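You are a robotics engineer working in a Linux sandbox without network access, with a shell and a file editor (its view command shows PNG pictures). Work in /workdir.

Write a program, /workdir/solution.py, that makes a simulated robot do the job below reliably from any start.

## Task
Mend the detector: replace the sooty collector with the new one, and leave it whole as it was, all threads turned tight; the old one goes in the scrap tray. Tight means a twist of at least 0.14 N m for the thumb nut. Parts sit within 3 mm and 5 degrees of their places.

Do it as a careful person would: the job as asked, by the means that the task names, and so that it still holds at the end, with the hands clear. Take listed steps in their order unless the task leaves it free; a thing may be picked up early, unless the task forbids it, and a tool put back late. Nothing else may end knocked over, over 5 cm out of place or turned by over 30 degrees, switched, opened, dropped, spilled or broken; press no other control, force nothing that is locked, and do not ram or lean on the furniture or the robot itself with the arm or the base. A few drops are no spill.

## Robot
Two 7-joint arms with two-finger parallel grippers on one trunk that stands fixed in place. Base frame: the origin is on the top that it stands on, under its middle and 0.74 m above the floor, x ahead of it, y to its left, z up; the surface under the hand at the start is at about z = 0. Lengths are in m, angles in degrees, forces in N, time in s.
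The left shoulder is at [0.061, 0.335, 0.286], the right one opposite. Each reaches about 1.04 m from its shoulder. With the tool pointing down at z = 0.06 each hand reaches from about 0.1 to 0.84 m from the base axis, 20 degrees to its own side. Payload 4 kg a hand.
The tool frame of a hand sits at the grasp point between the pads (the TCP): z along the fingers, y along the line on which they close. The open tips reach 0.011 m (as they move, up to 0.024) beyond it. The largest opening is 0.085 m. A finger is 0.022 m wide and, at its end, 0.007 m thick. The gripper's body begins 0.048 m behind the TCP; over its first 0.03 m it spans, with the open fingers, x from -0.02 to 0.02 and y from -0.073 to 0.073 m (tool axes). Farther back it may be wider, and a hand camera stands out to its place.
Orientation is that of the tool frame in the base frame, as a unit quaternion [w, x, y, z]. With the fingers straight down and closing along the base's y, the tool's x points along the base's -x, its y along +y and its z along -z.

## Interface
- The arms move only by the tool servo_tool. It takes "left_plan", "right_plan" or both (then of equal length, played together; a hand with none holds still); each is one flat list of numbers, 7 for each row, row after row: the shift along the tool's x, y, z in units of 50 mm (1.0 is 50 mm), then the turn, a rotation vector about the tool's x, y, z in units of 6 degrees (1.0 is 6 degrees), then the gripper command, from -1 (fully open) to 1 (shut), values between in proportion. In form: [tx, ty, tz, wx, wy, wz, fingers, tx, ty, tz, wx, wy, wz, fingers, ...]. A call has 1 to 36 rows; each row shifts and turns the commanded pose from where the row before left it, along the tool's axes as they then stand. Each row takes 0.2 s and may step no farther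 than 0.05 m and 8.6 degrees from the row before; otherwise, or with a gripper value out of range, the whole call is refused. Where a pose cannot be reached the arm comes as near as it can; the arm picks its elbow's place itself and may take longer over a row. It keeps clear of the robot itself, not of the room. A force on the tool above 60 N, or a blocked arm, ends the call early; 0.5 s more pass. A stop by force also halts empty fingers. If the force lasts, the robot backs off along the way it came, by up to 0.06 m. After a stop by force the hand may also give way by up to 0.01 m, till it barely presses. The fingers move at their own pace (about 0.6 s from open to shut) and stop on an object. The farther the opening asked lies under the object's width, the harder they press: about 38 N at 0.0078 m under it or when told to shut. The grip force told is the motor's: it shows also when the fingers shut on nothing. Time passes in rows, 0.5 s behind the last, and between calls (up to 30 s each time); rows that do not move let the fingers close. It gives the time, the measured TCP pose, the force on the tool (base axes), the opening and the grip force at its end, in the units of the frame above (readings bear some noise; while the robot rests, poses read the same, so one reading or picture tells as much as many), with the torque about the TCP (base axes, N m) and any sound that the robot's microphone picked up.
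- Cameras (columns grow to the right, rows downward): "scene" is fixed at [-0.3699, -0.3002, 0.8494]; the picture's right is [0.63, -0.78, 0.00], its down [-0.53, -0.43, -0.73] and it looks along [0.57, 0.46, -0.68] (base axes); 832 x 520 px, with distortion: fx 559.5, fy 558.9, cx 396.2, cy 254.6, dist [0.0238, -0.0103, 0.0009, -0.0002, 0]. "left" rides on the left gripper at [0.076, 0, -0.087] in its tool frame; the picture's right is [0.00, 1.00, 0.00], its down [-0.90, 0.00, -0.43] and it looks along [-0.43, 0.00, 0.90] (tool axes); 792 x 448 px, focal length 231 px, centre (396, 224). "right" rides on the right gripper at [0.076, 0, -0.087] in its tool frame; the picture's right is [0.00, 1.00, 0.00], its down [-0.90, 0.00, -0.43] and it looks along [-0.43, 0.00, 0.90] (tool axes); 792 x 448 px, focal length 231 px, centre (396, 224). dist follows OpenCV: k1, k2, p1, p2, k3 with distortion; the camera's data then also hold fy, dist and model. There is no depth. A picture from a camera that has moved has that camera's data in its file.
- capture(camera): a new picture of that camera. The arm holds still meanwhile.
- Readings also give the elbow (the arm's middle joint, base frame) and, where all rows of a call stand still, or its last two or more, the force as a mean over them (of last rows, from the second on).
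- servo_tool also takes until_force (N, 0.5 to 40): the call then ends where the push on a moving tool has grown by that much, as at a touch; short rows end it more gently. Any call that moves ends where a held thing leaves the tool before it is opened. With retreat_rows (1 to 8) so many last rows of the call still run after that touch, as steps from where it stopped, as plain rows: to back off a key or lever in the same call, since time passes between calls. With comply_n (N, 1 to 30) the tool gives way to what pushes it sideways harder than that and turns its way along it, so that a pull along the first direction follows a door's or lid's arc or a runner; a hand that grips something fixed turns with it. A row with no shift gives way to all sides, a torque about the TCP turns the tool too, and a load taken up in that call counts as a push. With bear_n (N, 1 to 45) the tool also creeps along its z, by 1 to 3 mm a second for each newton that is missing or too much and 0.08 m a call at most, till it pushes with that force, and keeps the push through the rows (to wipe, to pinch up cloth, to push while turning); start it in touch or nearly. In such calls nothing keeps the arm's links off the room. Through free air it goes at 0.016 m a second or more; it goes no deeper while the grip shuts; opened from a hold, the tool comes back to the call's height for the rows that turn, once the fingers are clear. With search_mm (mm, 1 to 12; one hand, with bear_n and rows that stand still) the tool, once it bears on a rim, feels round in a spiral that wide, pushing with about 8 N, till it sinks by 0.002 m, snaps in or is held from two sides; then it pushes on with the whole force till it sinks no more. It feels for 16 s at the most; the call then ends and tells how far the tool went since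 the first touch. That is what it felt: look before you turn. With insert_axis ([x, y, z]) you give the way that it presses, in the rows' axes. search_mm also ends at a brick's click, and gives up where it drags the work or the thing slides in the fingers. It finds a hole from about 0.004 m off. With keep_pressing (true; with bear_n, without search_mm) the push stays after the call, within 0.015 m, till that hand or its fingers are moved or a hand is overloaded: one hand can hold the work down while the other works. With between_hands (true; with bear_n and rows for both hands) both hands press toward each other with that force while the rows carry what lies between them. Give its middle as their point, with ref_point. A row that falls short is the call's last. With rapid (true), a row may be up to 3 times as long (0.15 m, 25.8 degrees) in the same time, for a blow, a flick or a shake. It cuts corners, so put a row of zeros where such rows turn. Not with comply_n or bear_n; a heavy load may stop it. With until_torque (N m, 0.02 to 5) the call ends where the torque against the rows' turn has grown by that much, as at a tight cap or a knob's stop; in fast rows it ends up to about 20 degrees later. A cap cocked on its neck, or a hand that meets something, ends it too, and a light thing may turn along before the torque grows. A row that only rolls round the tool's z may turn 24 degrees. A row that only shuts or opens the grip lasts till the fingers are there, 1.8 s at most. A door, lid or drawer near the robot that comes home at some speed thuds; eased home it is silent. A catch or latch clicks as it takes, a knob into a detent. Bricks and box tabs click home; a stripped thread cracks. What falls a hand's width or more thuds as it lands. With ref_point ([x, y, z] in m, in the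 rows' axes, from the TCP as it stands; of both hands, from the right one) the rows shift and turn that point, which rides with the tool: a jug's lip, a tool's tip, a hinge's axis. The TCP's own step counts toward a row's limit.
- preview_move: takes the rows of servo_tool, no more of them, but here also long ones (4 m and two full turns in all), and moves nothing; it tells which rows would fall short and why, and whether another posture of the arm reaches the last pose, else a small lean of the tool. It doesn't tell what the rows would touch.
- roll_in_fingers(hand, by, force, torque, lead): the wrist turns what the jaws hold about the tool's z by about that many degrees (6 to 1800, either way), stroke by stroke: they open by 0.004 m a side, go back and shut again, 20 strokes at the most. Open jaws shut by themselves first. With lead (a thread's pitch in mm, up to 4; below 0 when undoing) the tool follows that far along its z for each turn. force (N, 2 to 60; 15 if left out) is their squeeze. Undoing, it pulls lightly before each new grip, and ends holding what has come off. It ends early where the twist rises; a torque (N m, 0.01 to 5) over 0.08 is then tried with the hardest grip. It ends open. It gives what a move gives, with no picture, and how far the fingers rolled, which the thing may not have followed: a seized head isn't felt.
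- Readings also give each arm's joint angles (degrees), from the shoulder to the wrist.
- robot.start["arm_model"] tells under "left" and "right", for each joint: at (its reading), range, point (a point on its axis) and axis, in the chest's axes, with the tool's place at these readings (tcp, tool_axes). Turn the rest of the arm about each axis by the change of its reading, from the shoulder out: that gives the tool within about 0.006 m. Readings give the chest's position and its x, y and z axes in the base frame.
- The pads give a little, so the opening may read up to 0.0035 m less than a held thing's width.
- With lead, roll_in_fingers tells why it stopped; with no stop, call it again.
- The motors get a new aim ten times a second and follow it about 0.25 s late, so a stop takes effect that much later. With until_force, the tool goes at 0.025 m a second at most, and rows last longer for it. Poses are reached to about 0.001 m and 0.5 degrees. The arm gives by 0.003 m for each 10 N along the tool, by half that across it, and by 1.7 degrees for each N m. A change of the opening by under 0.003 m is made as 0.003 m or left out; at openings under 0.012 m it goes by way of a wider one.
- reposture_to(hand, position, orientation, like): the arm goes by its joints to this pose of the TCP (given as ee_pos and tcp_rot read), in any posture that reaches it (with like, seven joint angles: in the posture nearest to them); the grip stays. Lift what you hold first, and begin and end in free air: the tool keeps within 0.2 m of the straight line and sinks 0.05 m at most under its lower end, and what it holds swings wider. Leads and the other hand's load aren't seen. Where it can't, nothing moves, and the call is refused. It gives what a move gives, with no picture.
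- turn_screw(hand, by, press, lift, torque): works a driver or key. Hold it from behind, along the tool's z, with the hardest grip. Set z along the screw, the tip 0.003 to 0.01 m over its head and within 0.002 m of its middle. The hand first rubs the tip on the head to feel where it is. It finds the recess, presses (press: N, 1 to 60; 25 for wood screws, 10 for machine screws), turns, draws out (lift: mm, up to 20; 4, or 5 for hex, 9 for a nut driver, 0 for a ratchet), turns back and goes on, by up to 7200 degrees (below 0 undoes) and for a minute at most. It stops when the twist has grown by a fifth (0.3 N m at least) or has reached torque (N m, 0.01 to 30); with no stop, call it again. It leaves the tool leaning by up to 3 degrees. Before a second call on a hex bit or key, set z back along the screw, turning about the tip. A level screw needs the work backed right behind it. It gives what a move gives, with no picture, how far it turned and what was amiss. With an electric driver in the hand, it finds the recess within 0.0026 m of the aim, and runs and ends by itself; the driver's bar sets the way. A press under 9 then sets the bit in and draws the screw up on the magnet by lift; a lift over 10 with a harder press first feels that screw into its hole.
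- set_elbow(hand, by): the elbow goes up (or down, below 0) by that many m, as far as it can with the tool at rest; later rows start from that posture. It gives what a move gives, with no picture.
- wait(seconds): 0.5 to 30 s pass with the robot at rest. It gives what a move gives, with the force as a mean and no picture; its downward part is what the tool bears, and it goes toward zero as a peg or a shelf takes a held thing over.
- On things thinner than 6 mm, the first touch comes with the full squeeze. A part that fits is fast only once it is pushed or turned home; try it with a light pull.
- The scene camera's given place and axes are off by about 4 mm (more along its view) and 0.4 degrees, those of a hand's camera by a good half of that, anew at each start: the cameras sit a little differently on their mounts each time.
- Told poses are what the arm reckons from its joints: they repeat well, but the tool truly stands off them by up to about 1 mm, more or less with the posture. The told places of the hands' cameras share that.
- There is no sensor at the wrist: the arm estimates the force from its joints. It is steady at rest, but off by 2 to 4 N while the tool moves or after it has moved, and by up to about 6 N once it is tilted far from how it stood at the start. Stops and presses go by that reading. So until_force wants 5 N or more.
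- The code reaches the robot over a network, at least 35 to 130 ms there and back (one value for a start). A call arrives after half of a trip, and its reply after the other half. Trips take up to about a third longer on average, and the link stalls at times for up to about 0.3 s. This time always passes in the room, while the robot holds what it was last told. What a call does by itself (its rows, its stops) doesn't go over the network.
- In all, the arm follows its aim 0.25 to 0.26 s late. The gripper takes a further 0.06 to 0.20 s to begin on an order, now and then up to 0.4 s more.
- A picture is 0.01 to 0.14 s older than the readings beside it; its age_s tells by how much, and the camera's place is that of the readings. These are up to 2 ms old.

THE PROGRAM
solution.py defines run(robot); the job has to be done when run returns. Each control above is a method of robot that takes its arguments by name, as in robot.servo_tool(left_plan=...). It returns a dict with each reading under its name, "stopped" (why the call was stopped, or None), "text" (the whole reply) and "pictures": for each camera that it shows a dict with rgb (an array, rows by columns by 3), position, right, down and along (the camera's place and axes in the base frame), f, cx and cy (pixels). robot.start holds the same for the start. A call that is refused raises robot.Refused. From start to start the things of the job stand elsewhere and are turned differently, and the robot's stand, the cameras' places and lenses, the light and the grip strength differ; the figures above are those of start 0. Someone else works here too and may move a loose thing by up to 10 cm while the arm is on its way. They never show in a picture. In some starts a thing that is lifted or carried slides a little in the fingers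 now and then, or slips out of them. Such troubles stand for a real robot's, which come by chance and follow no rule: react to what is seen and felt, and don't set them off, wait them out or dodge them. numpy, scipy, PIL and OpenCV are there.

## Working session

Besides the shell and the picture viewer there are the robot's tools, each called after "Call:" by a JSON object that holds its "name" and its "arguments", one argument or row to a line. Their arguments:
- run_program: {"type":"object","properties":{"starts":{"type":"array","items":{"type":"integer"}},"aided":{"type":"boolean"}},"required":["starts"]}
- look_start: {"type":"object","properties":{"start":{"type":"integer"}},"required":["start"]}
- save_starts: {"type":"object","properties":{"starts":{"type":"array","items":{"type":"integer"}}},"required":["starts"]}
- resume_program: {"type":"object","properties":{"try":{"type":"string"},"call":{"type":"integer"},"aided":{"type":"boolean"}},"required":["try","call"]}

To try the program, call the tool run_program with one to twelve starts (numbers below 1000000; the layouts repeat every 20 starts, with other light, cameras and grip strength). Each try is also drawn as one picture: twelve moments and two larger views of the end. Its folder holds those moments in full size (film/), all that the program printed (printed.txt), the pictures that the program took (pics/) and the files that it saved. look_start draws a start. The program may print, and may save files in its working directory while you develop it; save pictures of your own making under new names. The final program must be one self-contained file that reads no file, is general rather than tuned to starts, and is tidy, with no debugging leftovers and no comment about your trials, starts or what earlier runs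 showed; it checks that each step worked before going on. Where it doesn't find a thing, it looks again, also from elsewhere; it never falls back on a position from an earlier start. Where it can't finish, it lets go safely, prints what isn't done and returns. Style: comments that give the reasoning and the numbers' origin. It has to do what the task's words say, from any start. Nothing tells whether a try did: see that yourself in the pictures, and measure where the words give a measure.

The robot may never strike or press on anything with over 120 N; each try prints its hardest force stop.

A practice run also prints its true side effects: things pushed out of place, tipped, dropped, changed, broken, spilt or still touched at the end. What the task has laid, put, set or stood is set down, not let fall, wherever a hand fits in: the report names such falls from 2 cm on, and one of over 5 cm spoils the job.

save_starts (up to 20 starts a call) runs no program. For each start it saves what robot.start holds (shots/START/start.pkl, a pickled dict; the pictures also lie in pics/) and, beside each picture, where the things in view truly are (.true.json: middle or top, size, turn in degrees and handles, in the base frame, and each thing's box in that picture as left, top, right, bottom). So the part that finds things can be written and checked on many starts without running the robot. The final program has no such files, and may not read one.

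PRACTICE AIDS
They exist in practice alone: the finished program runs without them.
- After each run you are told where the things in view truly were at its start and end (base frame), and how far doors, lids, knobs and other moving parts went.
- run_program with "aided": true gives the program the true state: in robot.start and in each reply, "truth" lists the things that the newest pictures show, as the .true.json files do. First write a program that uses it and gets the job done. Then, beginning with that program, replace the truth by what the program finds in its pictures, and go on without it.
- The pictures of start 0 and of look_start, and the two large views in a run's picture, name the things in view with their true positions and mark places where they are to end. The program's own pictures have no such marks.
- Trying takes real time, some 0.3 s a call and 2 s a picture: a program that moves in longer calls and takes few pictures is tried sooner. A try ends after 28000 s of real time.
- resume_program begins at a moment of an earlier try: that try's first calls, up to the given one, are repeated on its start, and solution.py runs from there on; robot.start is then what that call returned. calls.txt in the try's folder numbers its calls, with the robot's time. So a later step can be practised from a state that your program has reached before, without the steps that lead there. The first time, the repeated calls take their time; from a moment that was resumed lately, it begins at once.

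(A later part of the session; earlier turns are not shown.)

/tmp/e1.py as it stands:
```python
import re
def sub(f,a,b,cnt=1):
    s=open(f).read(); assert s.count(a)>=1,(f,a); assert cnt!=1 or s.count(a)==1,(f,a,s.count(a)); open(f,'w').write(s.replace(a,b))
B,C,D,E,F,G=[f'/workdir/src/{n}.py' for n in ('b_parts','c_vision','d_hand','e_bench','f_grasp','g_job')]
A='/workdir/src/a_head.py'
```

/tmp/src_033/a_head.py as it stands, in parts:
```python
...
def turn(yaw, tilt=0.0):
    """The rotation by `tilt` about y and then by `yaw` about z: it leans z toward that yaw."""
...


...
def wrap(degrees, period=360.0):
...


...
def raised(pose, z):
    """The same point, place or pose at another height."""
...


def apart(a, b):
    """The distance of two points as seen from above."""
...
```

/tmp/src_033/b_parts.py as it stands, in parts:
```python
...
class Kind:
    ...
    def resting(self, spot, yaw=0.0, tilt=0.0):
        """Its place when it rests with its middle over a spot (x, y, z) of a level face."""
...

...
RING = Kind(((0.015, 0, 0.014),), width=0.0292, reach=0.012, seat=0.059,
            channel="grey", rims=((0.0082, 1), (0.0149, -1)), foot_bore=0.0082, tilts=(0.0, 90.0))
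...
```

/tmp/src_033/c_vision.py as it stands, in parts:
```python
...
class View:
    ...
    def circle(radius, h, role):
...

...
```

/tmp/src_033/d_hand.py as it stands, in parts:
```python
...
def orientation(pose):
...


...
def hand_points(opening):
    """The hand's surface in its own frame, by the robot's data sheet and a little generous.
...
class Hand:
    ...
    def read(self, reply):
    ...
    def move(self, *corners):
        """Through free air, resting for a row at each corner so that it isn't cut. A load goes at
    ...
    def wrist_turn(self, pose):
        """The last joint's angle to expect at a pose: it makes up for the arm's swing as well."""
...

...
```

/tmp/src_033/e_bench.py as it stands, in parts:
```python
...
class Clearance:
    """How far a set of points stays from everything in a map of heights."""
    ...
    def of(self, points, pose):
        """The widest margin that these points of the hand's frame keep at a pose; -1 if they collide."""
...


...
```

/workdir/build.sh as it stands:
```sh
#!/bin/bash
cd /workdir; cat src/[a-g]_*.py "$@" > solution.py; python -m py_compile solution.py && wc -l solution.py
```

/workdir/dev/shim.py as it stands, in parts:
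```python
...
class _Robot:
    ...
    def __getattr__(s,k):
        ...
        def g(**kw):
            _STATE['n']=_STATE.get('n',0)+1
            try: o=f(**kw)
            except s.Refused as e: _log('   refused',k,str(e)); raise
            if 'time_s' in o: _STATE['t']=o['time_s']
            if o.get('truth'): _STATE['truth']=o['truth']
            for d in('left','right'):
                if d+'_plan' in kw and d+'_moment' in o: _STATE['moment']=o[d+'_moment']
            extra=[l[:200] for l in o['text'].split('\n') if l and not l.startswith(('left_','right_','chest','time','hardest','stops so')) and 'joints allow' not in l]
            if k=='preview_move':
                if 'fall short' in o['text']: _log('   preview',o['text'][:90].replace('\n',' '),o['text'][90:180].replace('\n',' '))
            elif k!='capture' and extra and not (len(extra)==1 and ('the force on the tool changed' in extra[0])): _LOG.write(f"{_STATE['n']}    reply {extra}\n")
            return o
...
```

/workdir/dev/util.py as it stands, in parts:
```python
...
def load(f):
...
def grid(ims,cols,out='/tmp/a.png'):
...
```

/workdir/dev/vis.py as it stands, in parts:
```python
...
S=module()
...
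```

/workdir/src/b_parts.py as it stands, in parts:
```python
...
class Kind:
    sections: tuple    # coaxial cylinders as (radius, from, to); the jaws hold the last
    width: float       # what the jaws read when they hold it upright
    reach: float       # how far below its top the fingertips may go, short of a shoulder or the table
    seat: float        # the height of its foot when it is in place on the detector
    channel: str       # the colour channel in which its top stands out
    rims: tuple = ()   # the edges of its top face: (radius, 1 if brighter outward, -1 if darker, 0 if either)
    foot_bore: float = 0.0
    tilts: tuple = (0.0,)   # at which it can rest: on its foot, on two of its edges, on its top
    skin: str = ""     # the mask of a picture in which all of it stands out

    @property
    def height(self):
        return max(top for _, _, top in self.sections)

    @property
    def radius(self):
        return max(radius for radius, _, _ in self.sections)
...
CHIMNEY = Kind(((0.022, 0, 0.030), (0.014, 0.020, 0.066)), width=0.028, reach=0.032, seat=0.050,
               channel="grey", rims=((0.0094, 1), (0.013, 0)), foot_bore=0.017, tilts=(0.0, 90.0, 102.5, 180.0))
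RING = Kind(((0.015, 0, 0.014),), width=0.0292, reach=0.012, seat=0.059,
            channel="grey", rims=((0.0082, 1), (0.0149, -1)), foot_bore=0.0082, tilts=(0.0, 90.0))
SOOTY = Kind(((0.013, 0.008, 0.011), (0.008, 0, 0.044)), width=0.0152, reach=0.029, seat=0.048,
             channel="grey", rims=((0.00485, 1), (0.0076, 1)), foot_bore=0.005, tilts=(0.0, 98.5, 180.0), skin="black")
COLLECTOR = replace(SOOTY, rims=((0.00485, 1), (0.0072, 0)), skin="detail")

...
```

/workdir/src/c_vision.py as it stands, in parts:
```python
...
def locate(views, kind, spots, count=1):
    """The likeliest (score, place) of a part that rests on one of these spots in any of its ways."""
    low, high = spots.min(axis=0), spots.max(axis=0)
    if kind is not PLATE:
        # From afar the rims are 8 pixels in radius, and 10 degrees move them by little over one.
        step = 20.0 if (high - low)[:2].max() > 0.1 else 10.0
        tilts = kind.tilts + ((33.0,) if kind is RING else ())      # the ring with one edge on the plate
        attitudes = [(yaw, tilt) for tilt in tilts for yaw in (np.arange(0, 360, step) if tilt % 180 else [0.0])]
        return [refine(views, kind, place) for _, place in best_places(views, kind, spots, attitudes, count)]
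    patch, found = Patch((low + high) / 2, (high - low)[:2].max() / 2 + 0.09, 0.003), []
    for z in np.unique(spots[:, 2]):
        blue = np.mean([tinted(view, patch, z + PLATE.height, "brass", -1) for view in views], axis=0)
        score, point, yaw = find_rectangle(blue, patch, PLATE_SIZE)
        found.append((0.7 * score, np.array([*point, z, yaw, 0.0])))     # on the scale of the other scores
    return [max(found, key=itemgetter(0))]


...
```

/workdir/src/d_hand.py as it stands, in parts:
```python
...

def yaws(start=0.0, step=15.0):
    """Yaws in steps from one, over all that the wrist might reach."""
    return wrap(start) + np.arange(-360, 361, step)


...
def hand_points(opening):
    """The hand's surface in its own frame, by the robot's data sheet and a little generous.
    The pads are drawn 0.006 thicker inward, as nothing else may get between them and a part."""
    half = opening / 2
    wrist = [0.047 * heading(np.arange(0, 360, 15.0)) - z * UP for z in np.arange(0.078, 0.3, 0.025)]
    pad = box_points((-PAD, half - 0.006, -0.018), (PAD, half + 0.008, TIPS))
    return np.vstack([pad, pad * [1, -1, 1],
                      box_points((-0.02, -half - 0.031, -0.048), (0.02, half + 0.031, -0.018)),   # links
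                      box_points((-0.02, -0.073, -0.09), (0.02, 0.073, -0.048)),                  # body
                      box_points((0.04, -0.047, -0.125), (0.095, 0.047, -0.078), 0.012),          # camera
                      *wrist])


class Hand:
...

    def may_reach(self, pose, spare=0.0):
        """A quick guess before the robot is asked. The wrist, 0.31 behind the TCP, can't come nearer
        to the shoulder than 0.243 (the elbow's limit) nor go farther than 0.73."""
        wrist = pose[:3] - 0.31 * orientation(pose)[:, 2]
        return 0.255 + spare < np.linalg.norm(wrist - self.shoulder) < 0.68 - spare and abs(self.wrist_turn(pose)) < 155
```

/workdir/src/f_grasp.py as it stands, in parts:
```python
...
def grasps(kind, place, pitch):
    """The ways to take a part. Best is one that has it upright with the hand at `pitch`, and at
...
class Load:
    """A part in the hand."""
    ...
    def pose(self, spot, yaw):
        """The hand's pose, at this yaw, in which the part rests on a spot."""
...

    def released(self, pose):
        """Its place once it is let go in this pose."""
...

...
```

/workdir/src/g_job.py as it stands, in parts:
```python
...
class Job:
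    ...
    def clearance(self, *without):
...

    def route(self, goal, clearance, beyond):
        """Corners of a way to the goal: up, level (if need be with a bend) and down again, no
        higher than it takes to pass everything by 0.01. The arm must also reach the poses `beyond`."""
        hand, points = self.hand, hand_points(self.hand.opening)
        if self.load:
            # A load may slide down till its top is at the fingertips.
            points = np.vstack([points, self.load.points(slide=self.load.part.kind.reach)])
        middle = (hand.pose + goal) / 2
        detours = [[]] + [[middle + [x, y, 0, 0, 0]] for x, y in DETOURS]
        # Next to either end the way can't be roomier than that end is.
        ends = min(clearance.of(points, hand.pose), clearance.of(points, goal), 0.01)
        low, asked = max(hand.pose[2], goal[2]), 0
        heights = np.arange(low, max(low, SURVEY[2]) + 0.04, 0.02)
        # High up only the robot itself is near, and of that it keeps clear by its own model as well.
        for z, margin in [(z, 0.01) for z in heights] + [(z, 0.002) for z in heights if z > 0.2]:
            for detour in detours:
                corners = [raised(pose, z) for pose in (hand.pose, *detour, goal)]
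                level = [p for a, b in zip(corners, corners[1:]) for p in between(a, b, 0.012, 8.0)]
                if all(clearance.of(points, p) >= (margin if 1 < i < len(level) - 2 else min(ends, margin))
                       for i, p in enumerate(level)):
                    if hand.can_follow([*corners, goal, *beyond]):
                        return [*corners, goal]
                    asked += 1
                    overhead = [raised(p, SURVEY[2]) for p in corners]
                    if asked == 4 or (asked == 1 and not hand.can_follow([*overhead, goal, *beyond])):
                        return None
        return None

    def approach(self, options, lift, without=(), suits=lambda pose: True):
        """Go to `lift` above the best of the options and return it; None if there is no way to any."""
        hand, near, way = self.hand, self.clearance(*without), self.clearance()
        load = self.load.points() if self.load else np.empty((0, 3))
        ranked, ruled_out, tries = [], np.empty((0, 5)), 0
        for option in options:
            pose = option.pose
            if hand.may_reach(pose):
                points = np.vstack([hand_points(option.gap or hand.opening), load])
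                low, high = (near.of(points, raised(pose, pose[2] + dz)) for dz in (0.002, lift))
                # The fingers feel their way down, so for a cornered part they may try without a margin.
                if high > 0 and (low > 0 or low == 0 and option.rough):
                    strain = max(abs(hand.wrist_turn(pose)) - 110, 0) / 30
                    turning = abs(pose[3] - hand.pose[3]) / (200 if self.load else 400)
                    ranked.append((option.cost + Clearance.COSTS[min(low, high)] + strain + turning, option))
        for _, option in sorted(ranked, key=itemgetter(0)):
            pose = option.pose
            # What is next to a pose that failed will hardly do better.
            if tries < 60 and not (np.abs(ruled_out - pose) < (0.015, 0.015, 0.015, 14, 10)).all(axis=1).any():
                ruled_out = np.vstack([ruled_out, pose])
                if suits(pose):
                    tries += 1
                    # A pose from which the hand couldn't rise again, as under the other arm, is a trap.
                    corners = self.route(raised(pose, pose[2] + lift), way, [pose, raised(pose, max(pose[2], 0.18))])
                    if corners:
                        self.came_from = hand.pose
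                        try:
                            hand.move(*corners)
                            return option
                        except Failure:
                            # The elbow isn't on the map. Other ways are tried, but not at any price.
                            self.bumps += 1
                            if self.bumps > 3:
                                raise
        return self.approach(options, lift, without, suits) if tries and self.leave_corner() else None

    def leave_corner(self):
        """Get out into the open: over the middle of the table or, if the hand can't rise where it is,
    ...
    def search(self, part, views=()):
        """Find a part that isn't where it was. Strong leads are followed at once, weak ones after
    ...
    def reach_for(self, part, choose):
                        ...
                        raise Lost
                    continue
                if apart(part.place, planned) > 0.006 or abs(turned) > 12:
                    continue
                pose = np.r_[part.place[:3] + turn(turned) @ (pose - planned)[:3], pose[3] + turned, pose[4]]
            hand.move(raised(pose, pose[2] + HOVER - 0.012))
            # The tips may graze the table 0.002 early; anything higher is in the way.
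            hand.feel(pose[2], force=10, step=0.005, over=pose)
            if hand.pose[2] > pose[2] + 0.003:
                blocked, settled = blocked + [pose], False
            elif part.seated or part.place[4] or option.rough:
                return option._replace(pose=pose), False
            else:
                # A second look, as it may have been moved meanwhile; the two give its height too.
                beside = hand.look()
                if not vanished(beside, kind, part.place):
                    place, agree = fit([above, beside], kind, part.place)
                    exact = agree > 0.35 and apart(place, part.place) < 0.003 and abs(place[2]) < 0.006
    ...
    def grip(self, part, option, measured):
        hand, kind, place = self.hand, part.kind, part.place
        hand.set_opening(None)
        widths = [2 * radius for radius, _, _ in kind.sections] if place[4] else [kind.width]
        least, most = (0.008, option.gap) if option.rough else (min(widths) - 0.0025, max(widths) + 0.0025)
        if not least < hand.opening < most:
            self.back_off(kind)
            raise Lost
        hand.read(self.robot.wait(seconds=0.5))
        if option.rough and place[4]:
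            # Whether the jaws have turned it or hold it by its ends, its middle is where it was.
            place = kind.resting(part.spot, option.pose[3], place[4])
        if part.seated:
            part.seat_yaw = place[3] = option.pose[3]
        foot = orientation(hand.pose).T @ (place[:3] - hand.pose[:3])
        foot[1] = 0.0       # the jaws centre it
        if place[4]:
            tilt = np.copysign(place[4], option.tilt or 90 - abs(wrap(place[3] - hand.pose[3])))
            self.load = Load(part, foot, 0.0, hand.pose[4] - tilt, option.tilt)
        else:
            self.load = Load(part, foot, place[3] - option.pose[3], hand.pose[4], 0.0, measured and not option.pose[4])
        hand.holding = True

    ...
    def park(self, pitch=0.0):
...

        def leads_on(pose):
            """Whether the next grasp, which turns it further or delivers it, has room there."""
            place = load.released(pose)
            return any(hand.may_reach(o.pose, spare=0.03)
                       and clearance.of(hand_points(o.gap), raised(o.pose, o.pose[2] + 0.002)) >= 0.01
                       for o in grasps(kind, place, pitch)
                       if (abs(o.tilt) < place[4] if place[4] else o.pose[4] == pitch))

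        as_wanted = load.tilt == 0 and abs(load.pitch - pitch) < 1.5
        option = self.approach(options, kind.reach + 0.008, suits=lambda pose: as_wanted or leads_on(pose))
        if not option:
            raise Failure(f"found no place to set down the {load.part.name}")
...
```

Call:
{"name": "run_program", "arguments": {
  "starts": [2,3,4,19],
  "aided": true
}}

```text
start 2: the program ran to its end; ended at 98 s after 1506 calls; force stops 0; side effects: none; picture: runs/034_start2/film.png
truly, at the start (base frame, m): new collector middle [0.182, -0.018, 0.022], turned 170.0 degrees; detector chimney middle [0.138, 0.135, 0.083], turned -90.0 degrees; clamp plate middle [0.138, 0.135, 0.085], turned -90.0 degrees; thumb nut middle [0.138, 0.185, 0.097], turned -90.0 degrees; thumb nut middle [0.138, 0.085, 0.097], turned -90.0 degrees; scrap tray top [0.118, -0.165, 0.004], turned -90.0 degrees; leaflet middle [0.337, 0.163, 0.133], turned -86.0 degrees
truly, at the end (base frame, m): new collector middle [0.182, -0.018, 0.022], turned 170.0 degrees; detector chimney middle [0.138, 0.135, 0.083], turned -90.0 degrees; clamp plate middle [0.138, 0.135, 0.085], turned -90.0 degrees; thumb nut middle [0.138, 0.185, 0.097], turned -90.0 degrees; thumb nut middle [0.138, 0.085, 0.097], turned -90.0 degrees; scrap tray top [0.118, -0.165, 0.004], turned -90.0 degrees; leaflet middle [0.337, 0.163, 0.133], turned -86.0 degrees; scrap tray middle [0.118, -0.165, 0.013], turned -90.0 degrees

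start 3: the program ran to its end; ended at 141 s after 1506 calls; force stops 0; side effects: none; picture: runs/034_start3/film.png
truly, at the start (base frame, m): new collector middle [0.258, -0.018, 0.022], turned 24.0 degrees; detector chimney middle [0.138, 0.135, 0.083], turned -90.0 degrees; clamp plate middle [0.138, 0.135, 0.085], turned -90.0 degrees; thumb nut middle [0.138, 0.185, 0.097], turned -90.0 degrees; thumb nut middle [0.138, 0.085, 0.097], turned -90.0 degrees; scrap tray top [0.118, -0.165, 0.004], turned -90.0 degrees; leaflet middle [0.377, 0.252, 0.133], turned -93.0 degrees
truly, at the end (base frame, m): new collector middle [0.258, -0.018, 0.022], turned 24.0 degrees; detector chimney middle [0.138, 0.135, 0.083], turned -90.0 degrees; clamp plate middle [0.138, 0.135, 0.085], turned -90.0 degrees; thumb nut middle [0.138, 0.185, 0.097], turned -90.0 degrees; thumb nut middle [0.138, 0.085, 0.097], turned -90.0 degrees; scrap tray top [0.118, -0.165, 0.004], turned -90.0 degrees; scrap tray middle [0.118, -0.165, 0.013], turned -90.0 degrees; leaflet middle [0.377, 0.252, 0.133], turned -93.0 degrees

start 4: the program ran to its end; ended at 94 s after 1506 calls; force stops 0; side effects: none; picture: runs/034_start4/film.png
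truly, at the start (base frame, m): new collector middle [0.281, 0.146, 0.022], turned -114.0 degrees; detector chimney middle [0.138, 0.135, 0.083], turned -90.0 degrees; clamp plate middle [0.138, 0.135, 0.085], turned -90.0 degrees; thumb nut middle [0.138, 0.185, 0.097], turned -90.0 degrees; thumb nut middle [0.138, 0.085, 0.097], turned -90.0 degrees; scrap tray top [0.184, -0.045, 0.004], turned 11.0 degrees; leaflet middle [0.441, 0.111, 0.133], turned -96.0 degrees; scrap tray middle [0.184, -0.045, 0.013], turned 11.0 degrees
truly, at the end (base frame, m): new collector middle [0.281, 0.146, 0.022], turned -114.0 degrees; detector chimney middle [0.138, 0.135, 0.083], turned -90.0 degrees; clamp plate middle [0.138, 0.135, 0.085], turned -90.0 degrees; thumb nut middle [0.138, 0.185, 0.097], turned -90.0 degrees; thumb nut middle [0.138, 0.085, 0.097], turned -90.0 degrees; scrap tray top [0.184, -0.045, 0.004], turned 11.0 degrees; scrap tray middle [0.184, -0.045, 0.013], turned 11.0 degrees; leaflet middle [0.441, 0.111, 0.133], turned -96.0 degrees

start 19: the program ran to its end; ended at 124 s after 1506 calls; force stops 0; side effects: none; picture: runs/034_start19/film.png
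truly, at the start (base frame, m): new collector middle [0.148, 0.03, 0.022], turned 59.0 degrees; detector chimney middle [0.062, -0.135, 0.083], turned 90.0 degrees; clamp plate middle [0.062, -0.135, 0.085], turned 90.0 degrees; thumb nut middle [0.062, -0.185, 0.097], turned 90.0 degrees; thumb nut middle [0.062, -0.085, 0.097], turned 90.0 degrees; sooty collector middle [0.062, -0.135, 0.07], turned 90.0 degrees; scrap tray top [0.082, 0.165, 0.004], turned 90.0 degrees
truly, at the end (base frame, m): new collector middle [0.148, 0.03, 0.022], turned 59.0 degrees; detector chimney middle [0.062, -0.135, 0.083], turned 90.0 degrees; clamp plate middle [0.062, -0.135, 0.085], turned 90.0 degrees; thumb nut middle [0.062, -0.185, 0.097], turned 90.0 degrees; thumb nut middle [0.062, -0.085, 0.097], turned 90.0 degrees; sooty collector middle [0.062, -0.135, 0.07], turned 90.0 degrees; scrap tray top [0.082, 0.165, 0.004], turned 90.0 degrees; scrap tray middle [0.082, 0.165, 0.013], turned 90.0 degrees
```

```bash
cd /workdir && cat > /tmp/r1.py <<'E'
import sys,re,pickle,collections; sys.path.insert(0,'dev')
from vis import *
D=[]
for n in (2,3,4,19):
    side,out=pickle.load(open(f'runs/034_start{n}/reach.pkl','rb'))
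    for p,w,rows,t in out:
        m=re.search(r'row \d+: (.*?)[;(]',t); why='ok' if 'fall short' not in t else (re.sub(r'\s+',' ',m[1])[:40] if m else t[:40])
        D.append((side,p,w,why))
print([t for *_,t in out if 'fall' in t][0][:400])
for side in('right','left'):
    print(side,collections.Counter(d[3] for d in D if d[0]==side).most_common(9))
    for lean in (0,-24,24,-36,-45,54,62): print('  ',lean,np.mean([d[3]=='ok' for d in D if d[0]==side and d[1][4]==lean]).round(2),end='')
    print()
ims=[]
for side in('right','left'):
  for leans in ((0,),(-24,24),(-36,-45),(54,62)):
    im=np.full((480,480,3),255,np.uint8); f=lambda q:(int(240-q[1]*380),int(330-q[0]*380))
    for c in((0,0),(0.061,0.335),(0.061,-0.335)): cv2.circle(im,f(c),18,(0,0,0),1)
    for s,p,w,why in D:
        if s==side and p[4] in leans:
            wr=p[:3]-0.31*S.turn(p[3],180+p[4])[:,2]
            cv2.circle(im,f(wr),2,(0,160,0) if why=='ok' else (0,0,255) if 'meet' in why else (255,0,0),-1)
    cv2.putText(im,f'{side} {leans}',(2,14),0,0.5,(0,0,0),1); ims.append(im)
grid(ims,4); pickle.dump(D,open('/tmp/D.pkl','wb'))
E
python /tmp/r1.py
```

```text
left hand would fall short: row 2, 3, 4, 5, 6, 7, 8 (row 2: joint 4 at its end (1 is at the shoulder); short by 0.005 m and 1.0 degrees; no clear posture reaches the last pose from here; it does with the tool turned by [-11.0, -5.0, -9.0] degrees about the base axes)
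right [('ok', 3827), ('the arm would meet the other arm', 324), ("the arm would meet the robot's body", 308), ('joint 4 at its end ', 37), ('joint 6 at its end ', 2), ('joint 1 at its end ', 1), ('joint 4, 6, 7 at its end ', 1)]
   0 0.9   -24 0.92   24 0.92   -36 0.84   -45 0.82   54 0.75   62 0.75
left [('ok', 1296), ("the arm would meet the robot's body", 102), ('the arm would meet the other arm', 87), ('joint 4 at its end ', 11), ('joint 6 at its end ', 3), ('joint 6, 7 at its end ', 1)]
   0 0.96   -24 0.93   24 0.88   -36 0.88   -45 0.81   54 0.8   62 0.72
```

View /tmp/a.png

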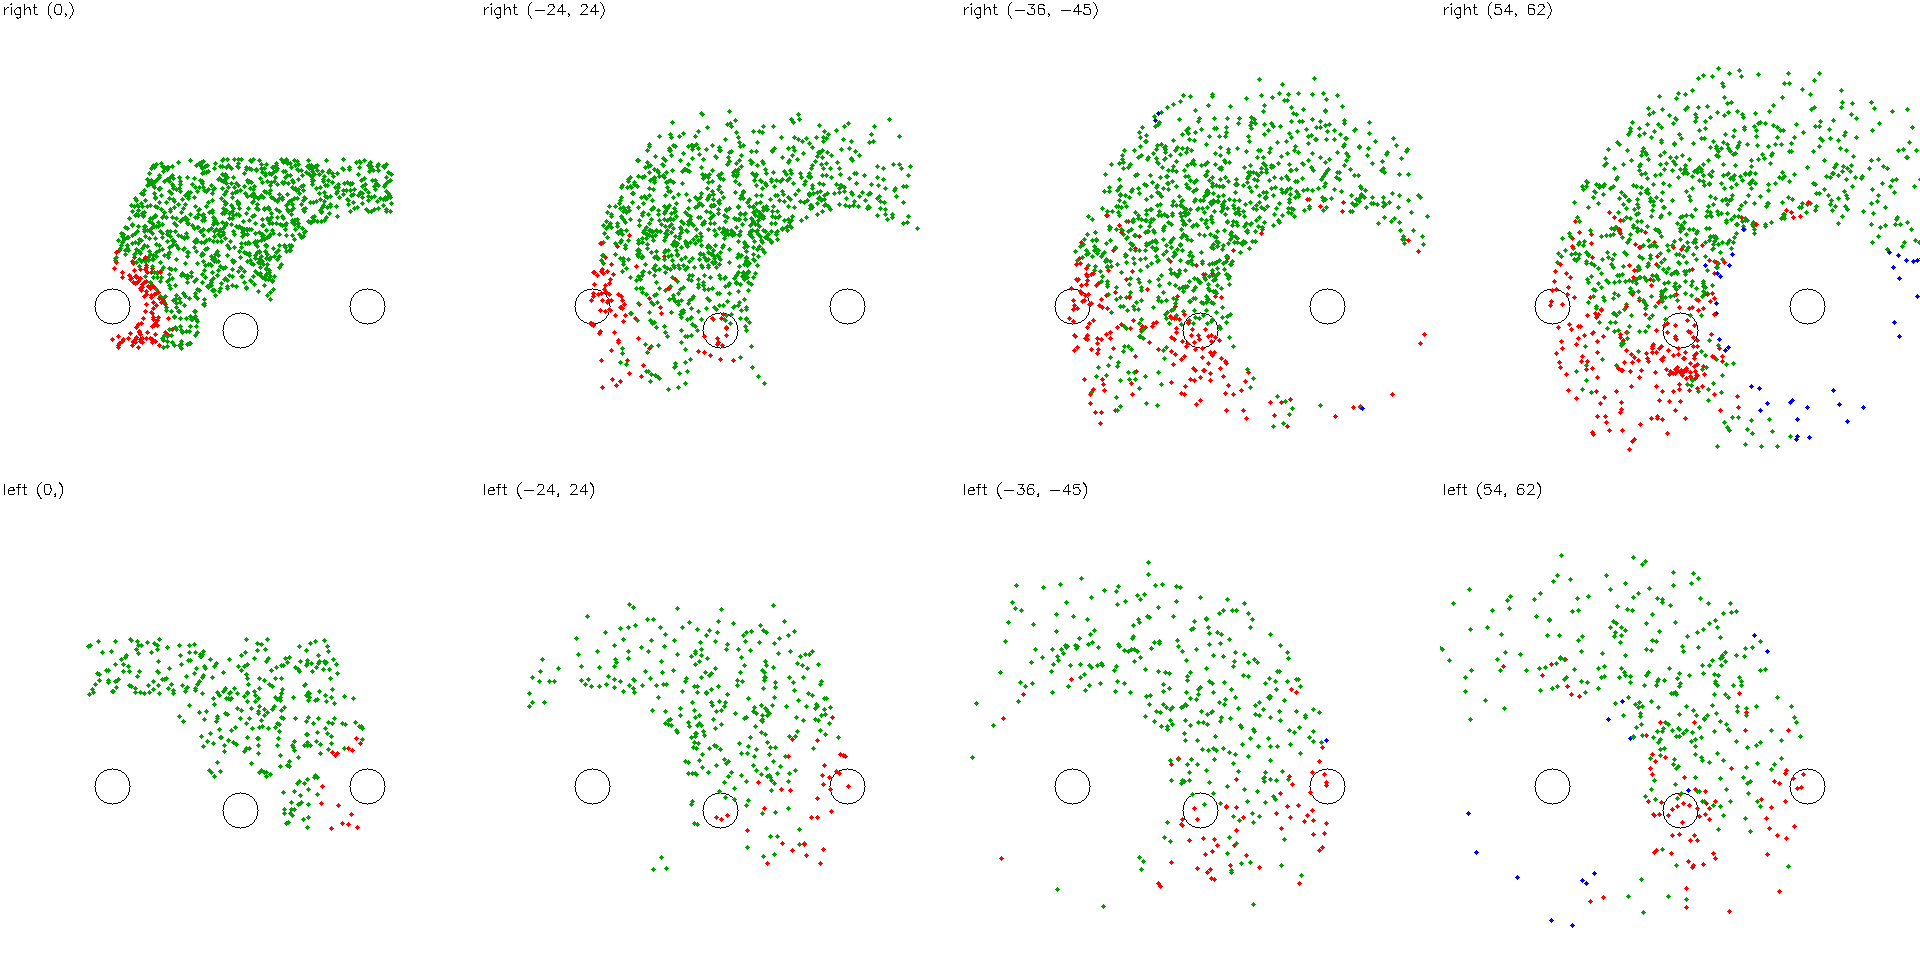

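```bash
cd /workdir && sed -n '/^282 t=531     < confirm/,/^487 t/p' runs/033_start111/log.txt | grep "preview\|= approach" | sed 's/.*(row [0-9]*: /   /; s/short by.*//' | cut -c1-110 | uniq -c | head -60; grep -n "^28[4-8] \|^42[1-4] " runs/033_start111/calls.txt | head
```

```text
      1 284 t=538     = approach -> O(22.0 [0.1301 0.0017 0.0278 123.0 -30.0] t98 g44) 
      1    joint 4 at its end  (1 is at the shoulder); 
      1    joint  3, 5 at its end (1 is at the shoulder); 
      1    joint 4 at its end  (1 is at the shoulder); 
      1    joint  3, 5 at its end (1 is at the shoulder); 
      1    joint 4 at its end  (1 is at the shoulder); 
      1    joint  3, 5 at its end (1 is at the shoulder); 
      1    joint 4 at its end  (1 is at the shoulder); 
      1    joint  3, 5 at its end (1 is at the shoulder); 
      1    joint 4 at its end  (1 is at the shoulder); 
      1    joint  3, 5 at its end (1 is at the shoulder); 
      1    joint 4 at its  end (1 is at the shoulder); 
      1    jo int 3, 5 at its end (1 is at the shoulder); 
      1    joint 4 at its end  (1 is at the shoulder); 
      1    joint  3, 5 at its end (1 is at the shoulder); 
      1    joint 4 at its end  (1 is at the shoulder); 
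      1    joint  3, 5 at its end (1 is at the shoulder); 
      1    joint 4 at its end  (1 is at the shoulder); 
      1    joint  3, 5 at its end (1 is at the shoulder); 
      1    joint 4 at its  end (1 is at the shoulder); 
      1    jo int 3, 5 at its end (1 is at the shoulder); 
      1    joint 4 at its end  (1 is at the shoulder); 
      1    joint  3, 5 at its end (1 is at the shoulder); 
      1    joint 4 at its end  (1 is at the shoulder); 
      1    joint  3, 5 at its end (1 is at the shoulder); 
      1    joint 4 at its end  (1 is at the shoulder); 
      1    joint  3, 5 at its end (1 is at the shoulder); 
      1    joint 4 at its end  (1 is at the shoulder); 
      1    joint  3, 5 at its end (1 is at the shoulder); 
      1    joint 4 at its end  (1 is at the shoulder); 
      1    joint  3, 5 at its end (1 is at the shoulder); 
      1    joint 4 at its end  (1 is at the shoulder); 
      1    joint  3, 5 at its end (1 is at the shoulder); 
      1    joint 4 at its end  (1 is at the shoulder); 
      1    joint  3, 5 at its end (1 is at the shoulder); 
      1    joint 4 at its  end (1 is at the shoulder); 
      1    jo int 3, 5 at its end (1 is at the shoulder); 
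      1    joint 4 at its end  (1 is at the shoulder); 
      1    joint  3, 5 at its end (1 is at the shoulder); 
      1    joint 4 at its end  (1 is at the shoulder); 
      1    joint  3, 5 at its end (1 is at the shoulder); 
      1    joint 4 at its end  (1 is at the shoulder); 
      1    joint  3, 5 at its end (1 is at the shoulder); 
      1    joint 4 at its end  (1 is at the shoulder); 
      1    joint  3, 5 at its end (1 is at the shoulder); 
      1    joint 4 at its  end (1 is at the shoulder); 
      1    jo int 3, 5 at its end (1 is at the shoulder); 
      1    joint 4 at its end  (1 is at the shoulder); 
      1    joint  3, 5 at its end (1 is at the shoulder); 
      1    joint 4 at its  end (1 is at the shoulder); 
      1    jo int 3, 5 at its end (1 is at the shoulder); 
      1    joint 4 at its  end (1 is at the shoulder); 
      1    jo int 3, 5 at its end (1 is at the shoulder); 
      1    joint 4 at its  end (1 is at the shoulder); 
      1    jo int 3, 5 at its end (1 is at the shoulder); 
      1    joint 4 at its end  (1 is at the shoulder); 
      1    joint  3, 5 at its end (1 is at the shoulder); 
      1    joint 4 at its end  (1 is at the shoulder); 
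      1    joint  3, 5 at its end (1 is at the shoulder); 
      1    joint 4 at its  end (1 is at the shoulder); 
284:284 538.5 s servo_tool
285:285 539.6 s wait
286:286 539.6 s capture
287:287 540.8 s servo_tool
288:288 543.0 s servo_tool
421:421 568.9 s servo_tool
422:422 571.9 s servo_tool
423:423 573.2 s servo_tool
424:424 574.4 s servo_tool
```

```bash
cd /workdir && sed -n '/^41[0-9] t/,/^487 t/p' runs/033_start111/log.txt | grep "preview\|= approach" | sed 's/.*(row [0-9]*: /   /; s/short by.*//; s/(1 is.*//; s/  */ /g' | cut -c1-110 | uniq -c | head -50; python - <<'E'
import json,glob
for n in (259,274,286,439,456,474,489):
    f=glob.glob(f'/workdir/runs/033_start111/pics/{n:03d}_*.json'); print(n,len(f))
E
```

```text
      1  joint 4 at its end 
      1  jo int 3, 5 at its end 
      4  joint 1, 3, 7 at its end 
      1 421 t=569 = approach -> O(2.6 [0.2757 -0.1670 0.0275 120.0 -29.9] t0 g44) 
      1 421 t=569 = approach -> O(2.6 [0.2757 -0.1670 0.0275 120.0 -29.9] t0 g44) cpu4
      1  joint 4, 7 at its end 
      1  joint 3, 5 at its end 
      1  joint 4 at its end 
      1  joint 3, 5 at its end 
      1  joint 4 at its end 
      1  joint 3, 5 at its end 
      1  joint 4 at its end 
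      1  joint 3, 5 at its end 
      1  joint 4, 7 at its end 
      1  joint 3, 5 at its end 
      1 437 t=580 = approach -> O(22.4 [0.2748 -0.1642 0.0279 -60.2 24.0] t-98 g44) 
      1 446 t=598 = approach -> O(3.1 [0.2584 -0.2286 0.0283 -60.0 24.1] t0 g44) 
      2  the arm would meet the robot's body; 
      1 454 t=610 = approach -> O(22.4 [0.2509 -0.2148 0.0279 -60.0 -24.0] t-98 g44) 
      1 464 t=630 = approach -> O(2.0 [0.2760 0.2919 0.0279 30.0 -24.2] t0 g44) 
      1  the arm would meet the robot's body ; 
      1  the arm would meet the robot's b ody; 
      1 472 t=639 = approach -> O(21.6 [0.2837 0.2965 0.0255 29.7 0.0] t-98 g44) 
      1 481 t=658 = approach -> O(2.4 [0.3060 -0.1235 0.0253 90.0 -0.2] t0 g44) 
      1 487 t=672 = approach -> O(2.9 [0.3069 -0.1354 0.0245 -89.9 54.0] t0 g44) 
259 0
274 0
286 0
439 0
456 0
474 0
489 0
```

```bash
cd /workdir && cat > /tmp/e2.py <<'E'
exec(open('/tmp/e1.py').read())
sub(D,'''    def may_reach(self, pose, spare=0.0):
        """A quick guess before the robot is asked. The wrist, 0.31 behind the TCP, can't come nearer
        to the shoulder than 0.243 (the elbow's limit) nor go farther than 0.73."""
        wrist = pose[:3] - 0.31 * orientation(pose)[:, 2]
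        return 0.255 + spare < np.linalg.norm(wrist - self.shoulder) < 0.68 - spare and abs(self.wrist_turn(pose)) < 155
''','''    def stretch(self, pose):
        """How far the wrist is from the shoulder; the elbow allows 0.243 to 0.73."""
        return np.linalg.norm(wrist(pose) - self.shoulder)

    def may_reach(self, pose):
        """A quick guess before the robot is asked."""
        return 0.255 < self.stretch(pose) < 0.68 and abs(self.wrist_turn(pose)) < 155

    def strain(self, pose):
        """0 for an easy pose. It grows toward the last joint's ends, near the shoulder, where the
        elbow has to swing wildly, and where the hand leans back toward the post."""
        return (max(abs(self.wrist_turn(pose)) - 110, 0) / 30 + 50 * max(0.31 - self.stretch(pose), 0)
                + 0.4 * abs(pose[4]) * max(0.2 - wrist(pose)[0], 0))

    def is_over(self, pose):
        """Where a pose is out of reach, the arm comes as near as it can without reporting a stop."""
        return apart(self.pose, pose) < 0.005 and np.abs(self.pose - pose)[3:].max() < 4
''')
sub(D,'''def yaws(start''','''def wrist(pose):
    """The point in which the wrist's axes meet."""
    return pose[:3] - 0.31 * orientation(pose)[:, 2]


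def yaws(start''')
sub(D,'''    wrist = [0.047 *''','''    flange = [0.047 *''')
sub(D,'''                      *wrist])''','''                      *flange])''')
sub(G,'''                if all(clearance.of(points, p) >= (margin if 1 < i < len(level) - 2 else min(ends, margin))
                       for i, p in enumerate(level)):''','''                # Nor may it lead the wrist close by the shoulder.
                nearest = min(hand.stretch(corners[0]), hand.stretch(corners[-1]), 0.29) - 0.005
                if all(clearance.of(points, p) >= (margin if 1 < i < len(level) - 2 else min(ends, margin))
                       and hand.stretch(p) > nearest for i, p in enumerate(level)):''')
sub(G,'''    def approach(self, options, lift, without=(), suits=lambda pose: True):
        """Go to `lift` above the best of the options and return it; None if there is no way to any."""''',
'''    def approach(self, options, lift, without=(), sequel=lambda pose: []):
        """Go to `lift` above the best of the options and return it; None if there is no way to any.
        `sequel` gives the poses that the arm has to reach after one, or None if that is a dead end."""''')
sub(G,'''                    strain = max(abs(hand.wrist_turn(pose)) - 110, 0) / 30
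                    turning = abs(pose[3] - hand.pose[3]) / (200 if self.load else 400)
                    ranked.append((option.cost + Clearance.COSTS[min(low, high)] + strain + turning, option))''',
'''                    effort = hand.strain(pose) + abs(pose[3] - hand.pose[3]) / (200 if self.load else 400)
                    ranked.append((option.cost + Clearance.COSTS[min(low, high)] + effort, option))''')
sub(G,'''                if suits(pose):
                    tries += 1
                    # A pose from which the hand couldn't rise again, as under the other arm, is a trap.
                    corners = self.route(raised(pose, pose[2] + lift), way, [pose, raised(pose, max(pose[2], 0.18))])
                    if corners:
                        self.came_from = hand.pose
                        try:
                            hand.move(*corners)
                            return option
                        except Failure:
                            # The elbow isn't on the map. Other ways are tried, but not at any price.
                            self.bumps += 1
                            if self.bumps > 3:
                                raise
        return self.approach(options, lift, without, suits) if tries and self.leave_corner() else None
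''','''                later = sequel(pose)
                if later is not None:
                    tries += 1
                    # A pose from which the hand couldn't rise again, as under the other arm, is a trap.
                    beyond = [pose, raised(pose, max(pose[2], 0.18)), *later]
                    if self.travel(self.route(raised(pose, pose[2] + lift), way, beyond)):
                        return option
        return self.approach(options, lift, without, sequel) if tries and self.leave_corner() else None

    def travel(self, corners):
        """Follow a route, if there is one; True if the hand got to its end."""
        if not corners:
            return False
        self.came_from = self.hand.pose
        try:
            self.hand.move(*corners)
        except Failure:
            # The elbow isn't on the map. Other ways are tried, but not at any price.
            self.bumps += 1
            if self.bumps > 3:
                raise
            return False
        return self.hand.is_over(corners[-1])
''')
sub(G,'''            if hand.pose[2] > pose[2] + 0.003:
                blocked''','''            if hand.pose[2] > pose[2] + 0.003 or not hand.is_over(pose):
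                blocked''')
sub(G,'''            # Whether the jaws have turned it or hold it by its ends, its middle is where it was.
            place = kind.resting(part.spot, option.pose[3], place[4])
''','''            # The jaws turn it the shorter way into line with them, about its middle.
            place = kind.resting(part.spot, place[3] + wrap(option.pose[3] - place[3], 180), place[4])
''')
sub(G,'''            tilt = np.copysign(place[4], option.tilt or 90 - abs(wrap(place[3] - hand.pose[3])))
            self.load = Load(part, foot, 0.0, hand.pose[4] - tilt, option.tilt)''',
'''            # Its tilt counts as below 0 if its top points the other way than the hand's yaw.
            sense = 1 if abs(wrap(place[3] - hand.pose[3])) < 90 else -1
            sense = np.sign(option.tilt) if place[4] == 180 else sense
            self.load = Load(part, foot, 0.0, hand.pose[4] - sense * place[4], sense * abs(option.tilt))''')
sub(G,'''        def leads_on(pose):
            """Whether the next grasp, which turns it further or delivers it, has room there."""
            place = load.released(pose)
            return any(hand.may_reach(o.pose, spare=0.03)
                       and clearance.of(hand_points(o.gap), raised(o.pose, o.pose[2] + 0.002)) >= 0.01
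                       for o in grasps(kind, place, pitch)
                       if (abs(o.tilt) < place[4] if place[4] else o.pose[4] == pitch))

        as_wanted = load.tilt == 0 and abs(load.pitch - pitch) < 1.5
        option = self.approach(options, kind.reach + 0.008, suits=lambda pose: as_wanted or leads_on(pose))
        if not option:''','''        def next_grasp(pose):
            """The way to an easy grasp there that turns the part further or lets it be delivered."""
            place = load.released(pose)
            for o in sorted(grasps(kind, place, pitch), key=lambda o: o.cost + abs(o.pose[3] - pose[3]) / 400):
                useful = abs(o.tilt) < place[4] if place[4] else o.pose[4] == pitch
                if useful and hand.may_reach(o.pose) and hand.strain(o.pose) < 1:
                    if clearance.of(hand_points(o.gap), raised(o.pose, o.pose[2] + 0.002)) >= 0.01:
                        return [raised(o.pose, 0.18), o.pose]
            return None

        lift, as_wanted = kind.reach + 0.008, load.tilt == 0 and abs(load.pitch - pitch) < 1.5
        option = not as_wanted and self.approach(options, lift, sequel=next_grasp) or self.approach(options, lift)
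        if not option:''')
sub(C,'''        tilts = kind.tilts + ((33.0,) if kind is RING else ())      # the ring with one edge on the plate
''','''        tilts = kind.tilts + kind.propped
''')
sub(B,'''    skin: str = ""  ''','''    propped: tuple = ()     # more tilts from which to look for it, as it may lean on something
    skin: str = ""  ''')
sub(B,'''foot_bore=0.017, tilts=(0.0, 90.0, 102.5, 180.0))''','''foot_bore=0.017, tilts=(0.0, 90.0, 102.5, 180.0),
               propped=(50.0, 140.0))''')
sub(B,'''foot_bore=0.0082, tilts=(0.0, 90.0))''','''foot_bore=0.0082, tilts=(0.0, 90.0),
            propped=(33.0,))''')
sub(B,'''foot_bore=0.005, tilts=(0.0, 98.5, 180.0), skin="black")''','''foot_bore=0.005, tilts=(0.0, 98.5, 180.0),
             propped=(50.0, 140.0), skin="black")''')
E
python /tmp/e2.py; ./build.sh; grep -n "may_reach\|suits" dev/*.py | grep -v "^dev/e[0-9]" | cut -c1-120; sed -n '/def grip/,/hand.holding = True/p' src/g_job.py
```

```text
1771 solution.py
dev/dead.py:29:                if -180<o.pose[3]-hand.pose[3]+hand.wrist_turn(hand.pose)<200 and hand.may_reach(o.pose):
dev/reachmap.py:12:        if not hand.may_reach(p): continue
    def grip(self, part, option, measured):
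        hand, kind, place = self.hand, part.kind, part.place
        hand.set_opening(None)
        widths = [2 * radius for radius, _, _ in kind.sections] if place[4] else [kind.width]
        least, most = (0.008, option.gap) if option.rough else (min(widths) - 0.0025, max(widths) + 0.0025)
        if not least < hand.opening < most:
            self.back_off(kind)
            raise Lost
        hand.read(self.robot.wait(seconds=0.5))
        if option.rough and place[4]:
            # The jaws turn it the shorter way into line with them, about its middle.
            place = kind.resting(part.spot, place[3] + wrap(option.pose[3] - place[3], 180), place[4])
        if part.seated:
            part.seat_yaw = place[3] = option.pose[3]
        foot = orientation(hand.pose).T @ (place[:3] - hand.pose[:3])
        foot[1] = 0.0       # the jaws centre it
        if place[4]:
            # Its tilt counts as below 0 if its top points the other way than the hand's yaw.
            sense = 1 if abs(wrap(place[3] - hand.pose[3])) < 90 else -1
            sense = np.sign(option.tilt) if place[4] == 180 else sense
            self.load = Load(part, foot, 0.0, hand.pose[4] - sense * place[4], sense * abs(option.tilt))
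        else:
            self.load = Load(part, foot, place[3] - option.pose[3], hand.pose[4], 0.0, measured and not option.pose[4])
        hand.holding = True
```

```bash
cd /workdir; ./build.sh; awk 'length>120' solution.py | head; wc -l solution.py src/*.py; ls; ls dev
```

```text
1771 solution.py
  1771 solution.py
    60 src/a_head.py
    71 src/b_parts.py
   408 src/c_vision.py
   201 src/d_hand.py
   204 src/e_bench.py
   129 src/f_grasp.py
   698 src/g_job.py
  3542 total
__pycache__
build.sh
dev
pics
runs
shots
solution.py
src
src_old
start0
base.py
data.py
dead.py
drop.py
e1.py
e10.py
e11.py
e12.py
e13.py
e14.py
e15.py
e16.py
e17.py
e18.py
e2.py
e3.py
e4.py
e5.py
e6.py
e7.py
e8.py
e9.py
evalA.py
evalL.py
leadset.py
lg.sh
mkset.py
mock.py
mock_old.py
mont.py
reachmap.py
shim.py
shim_old.py
strays.py
util.py
v1.py
v2.py
vis.py
```

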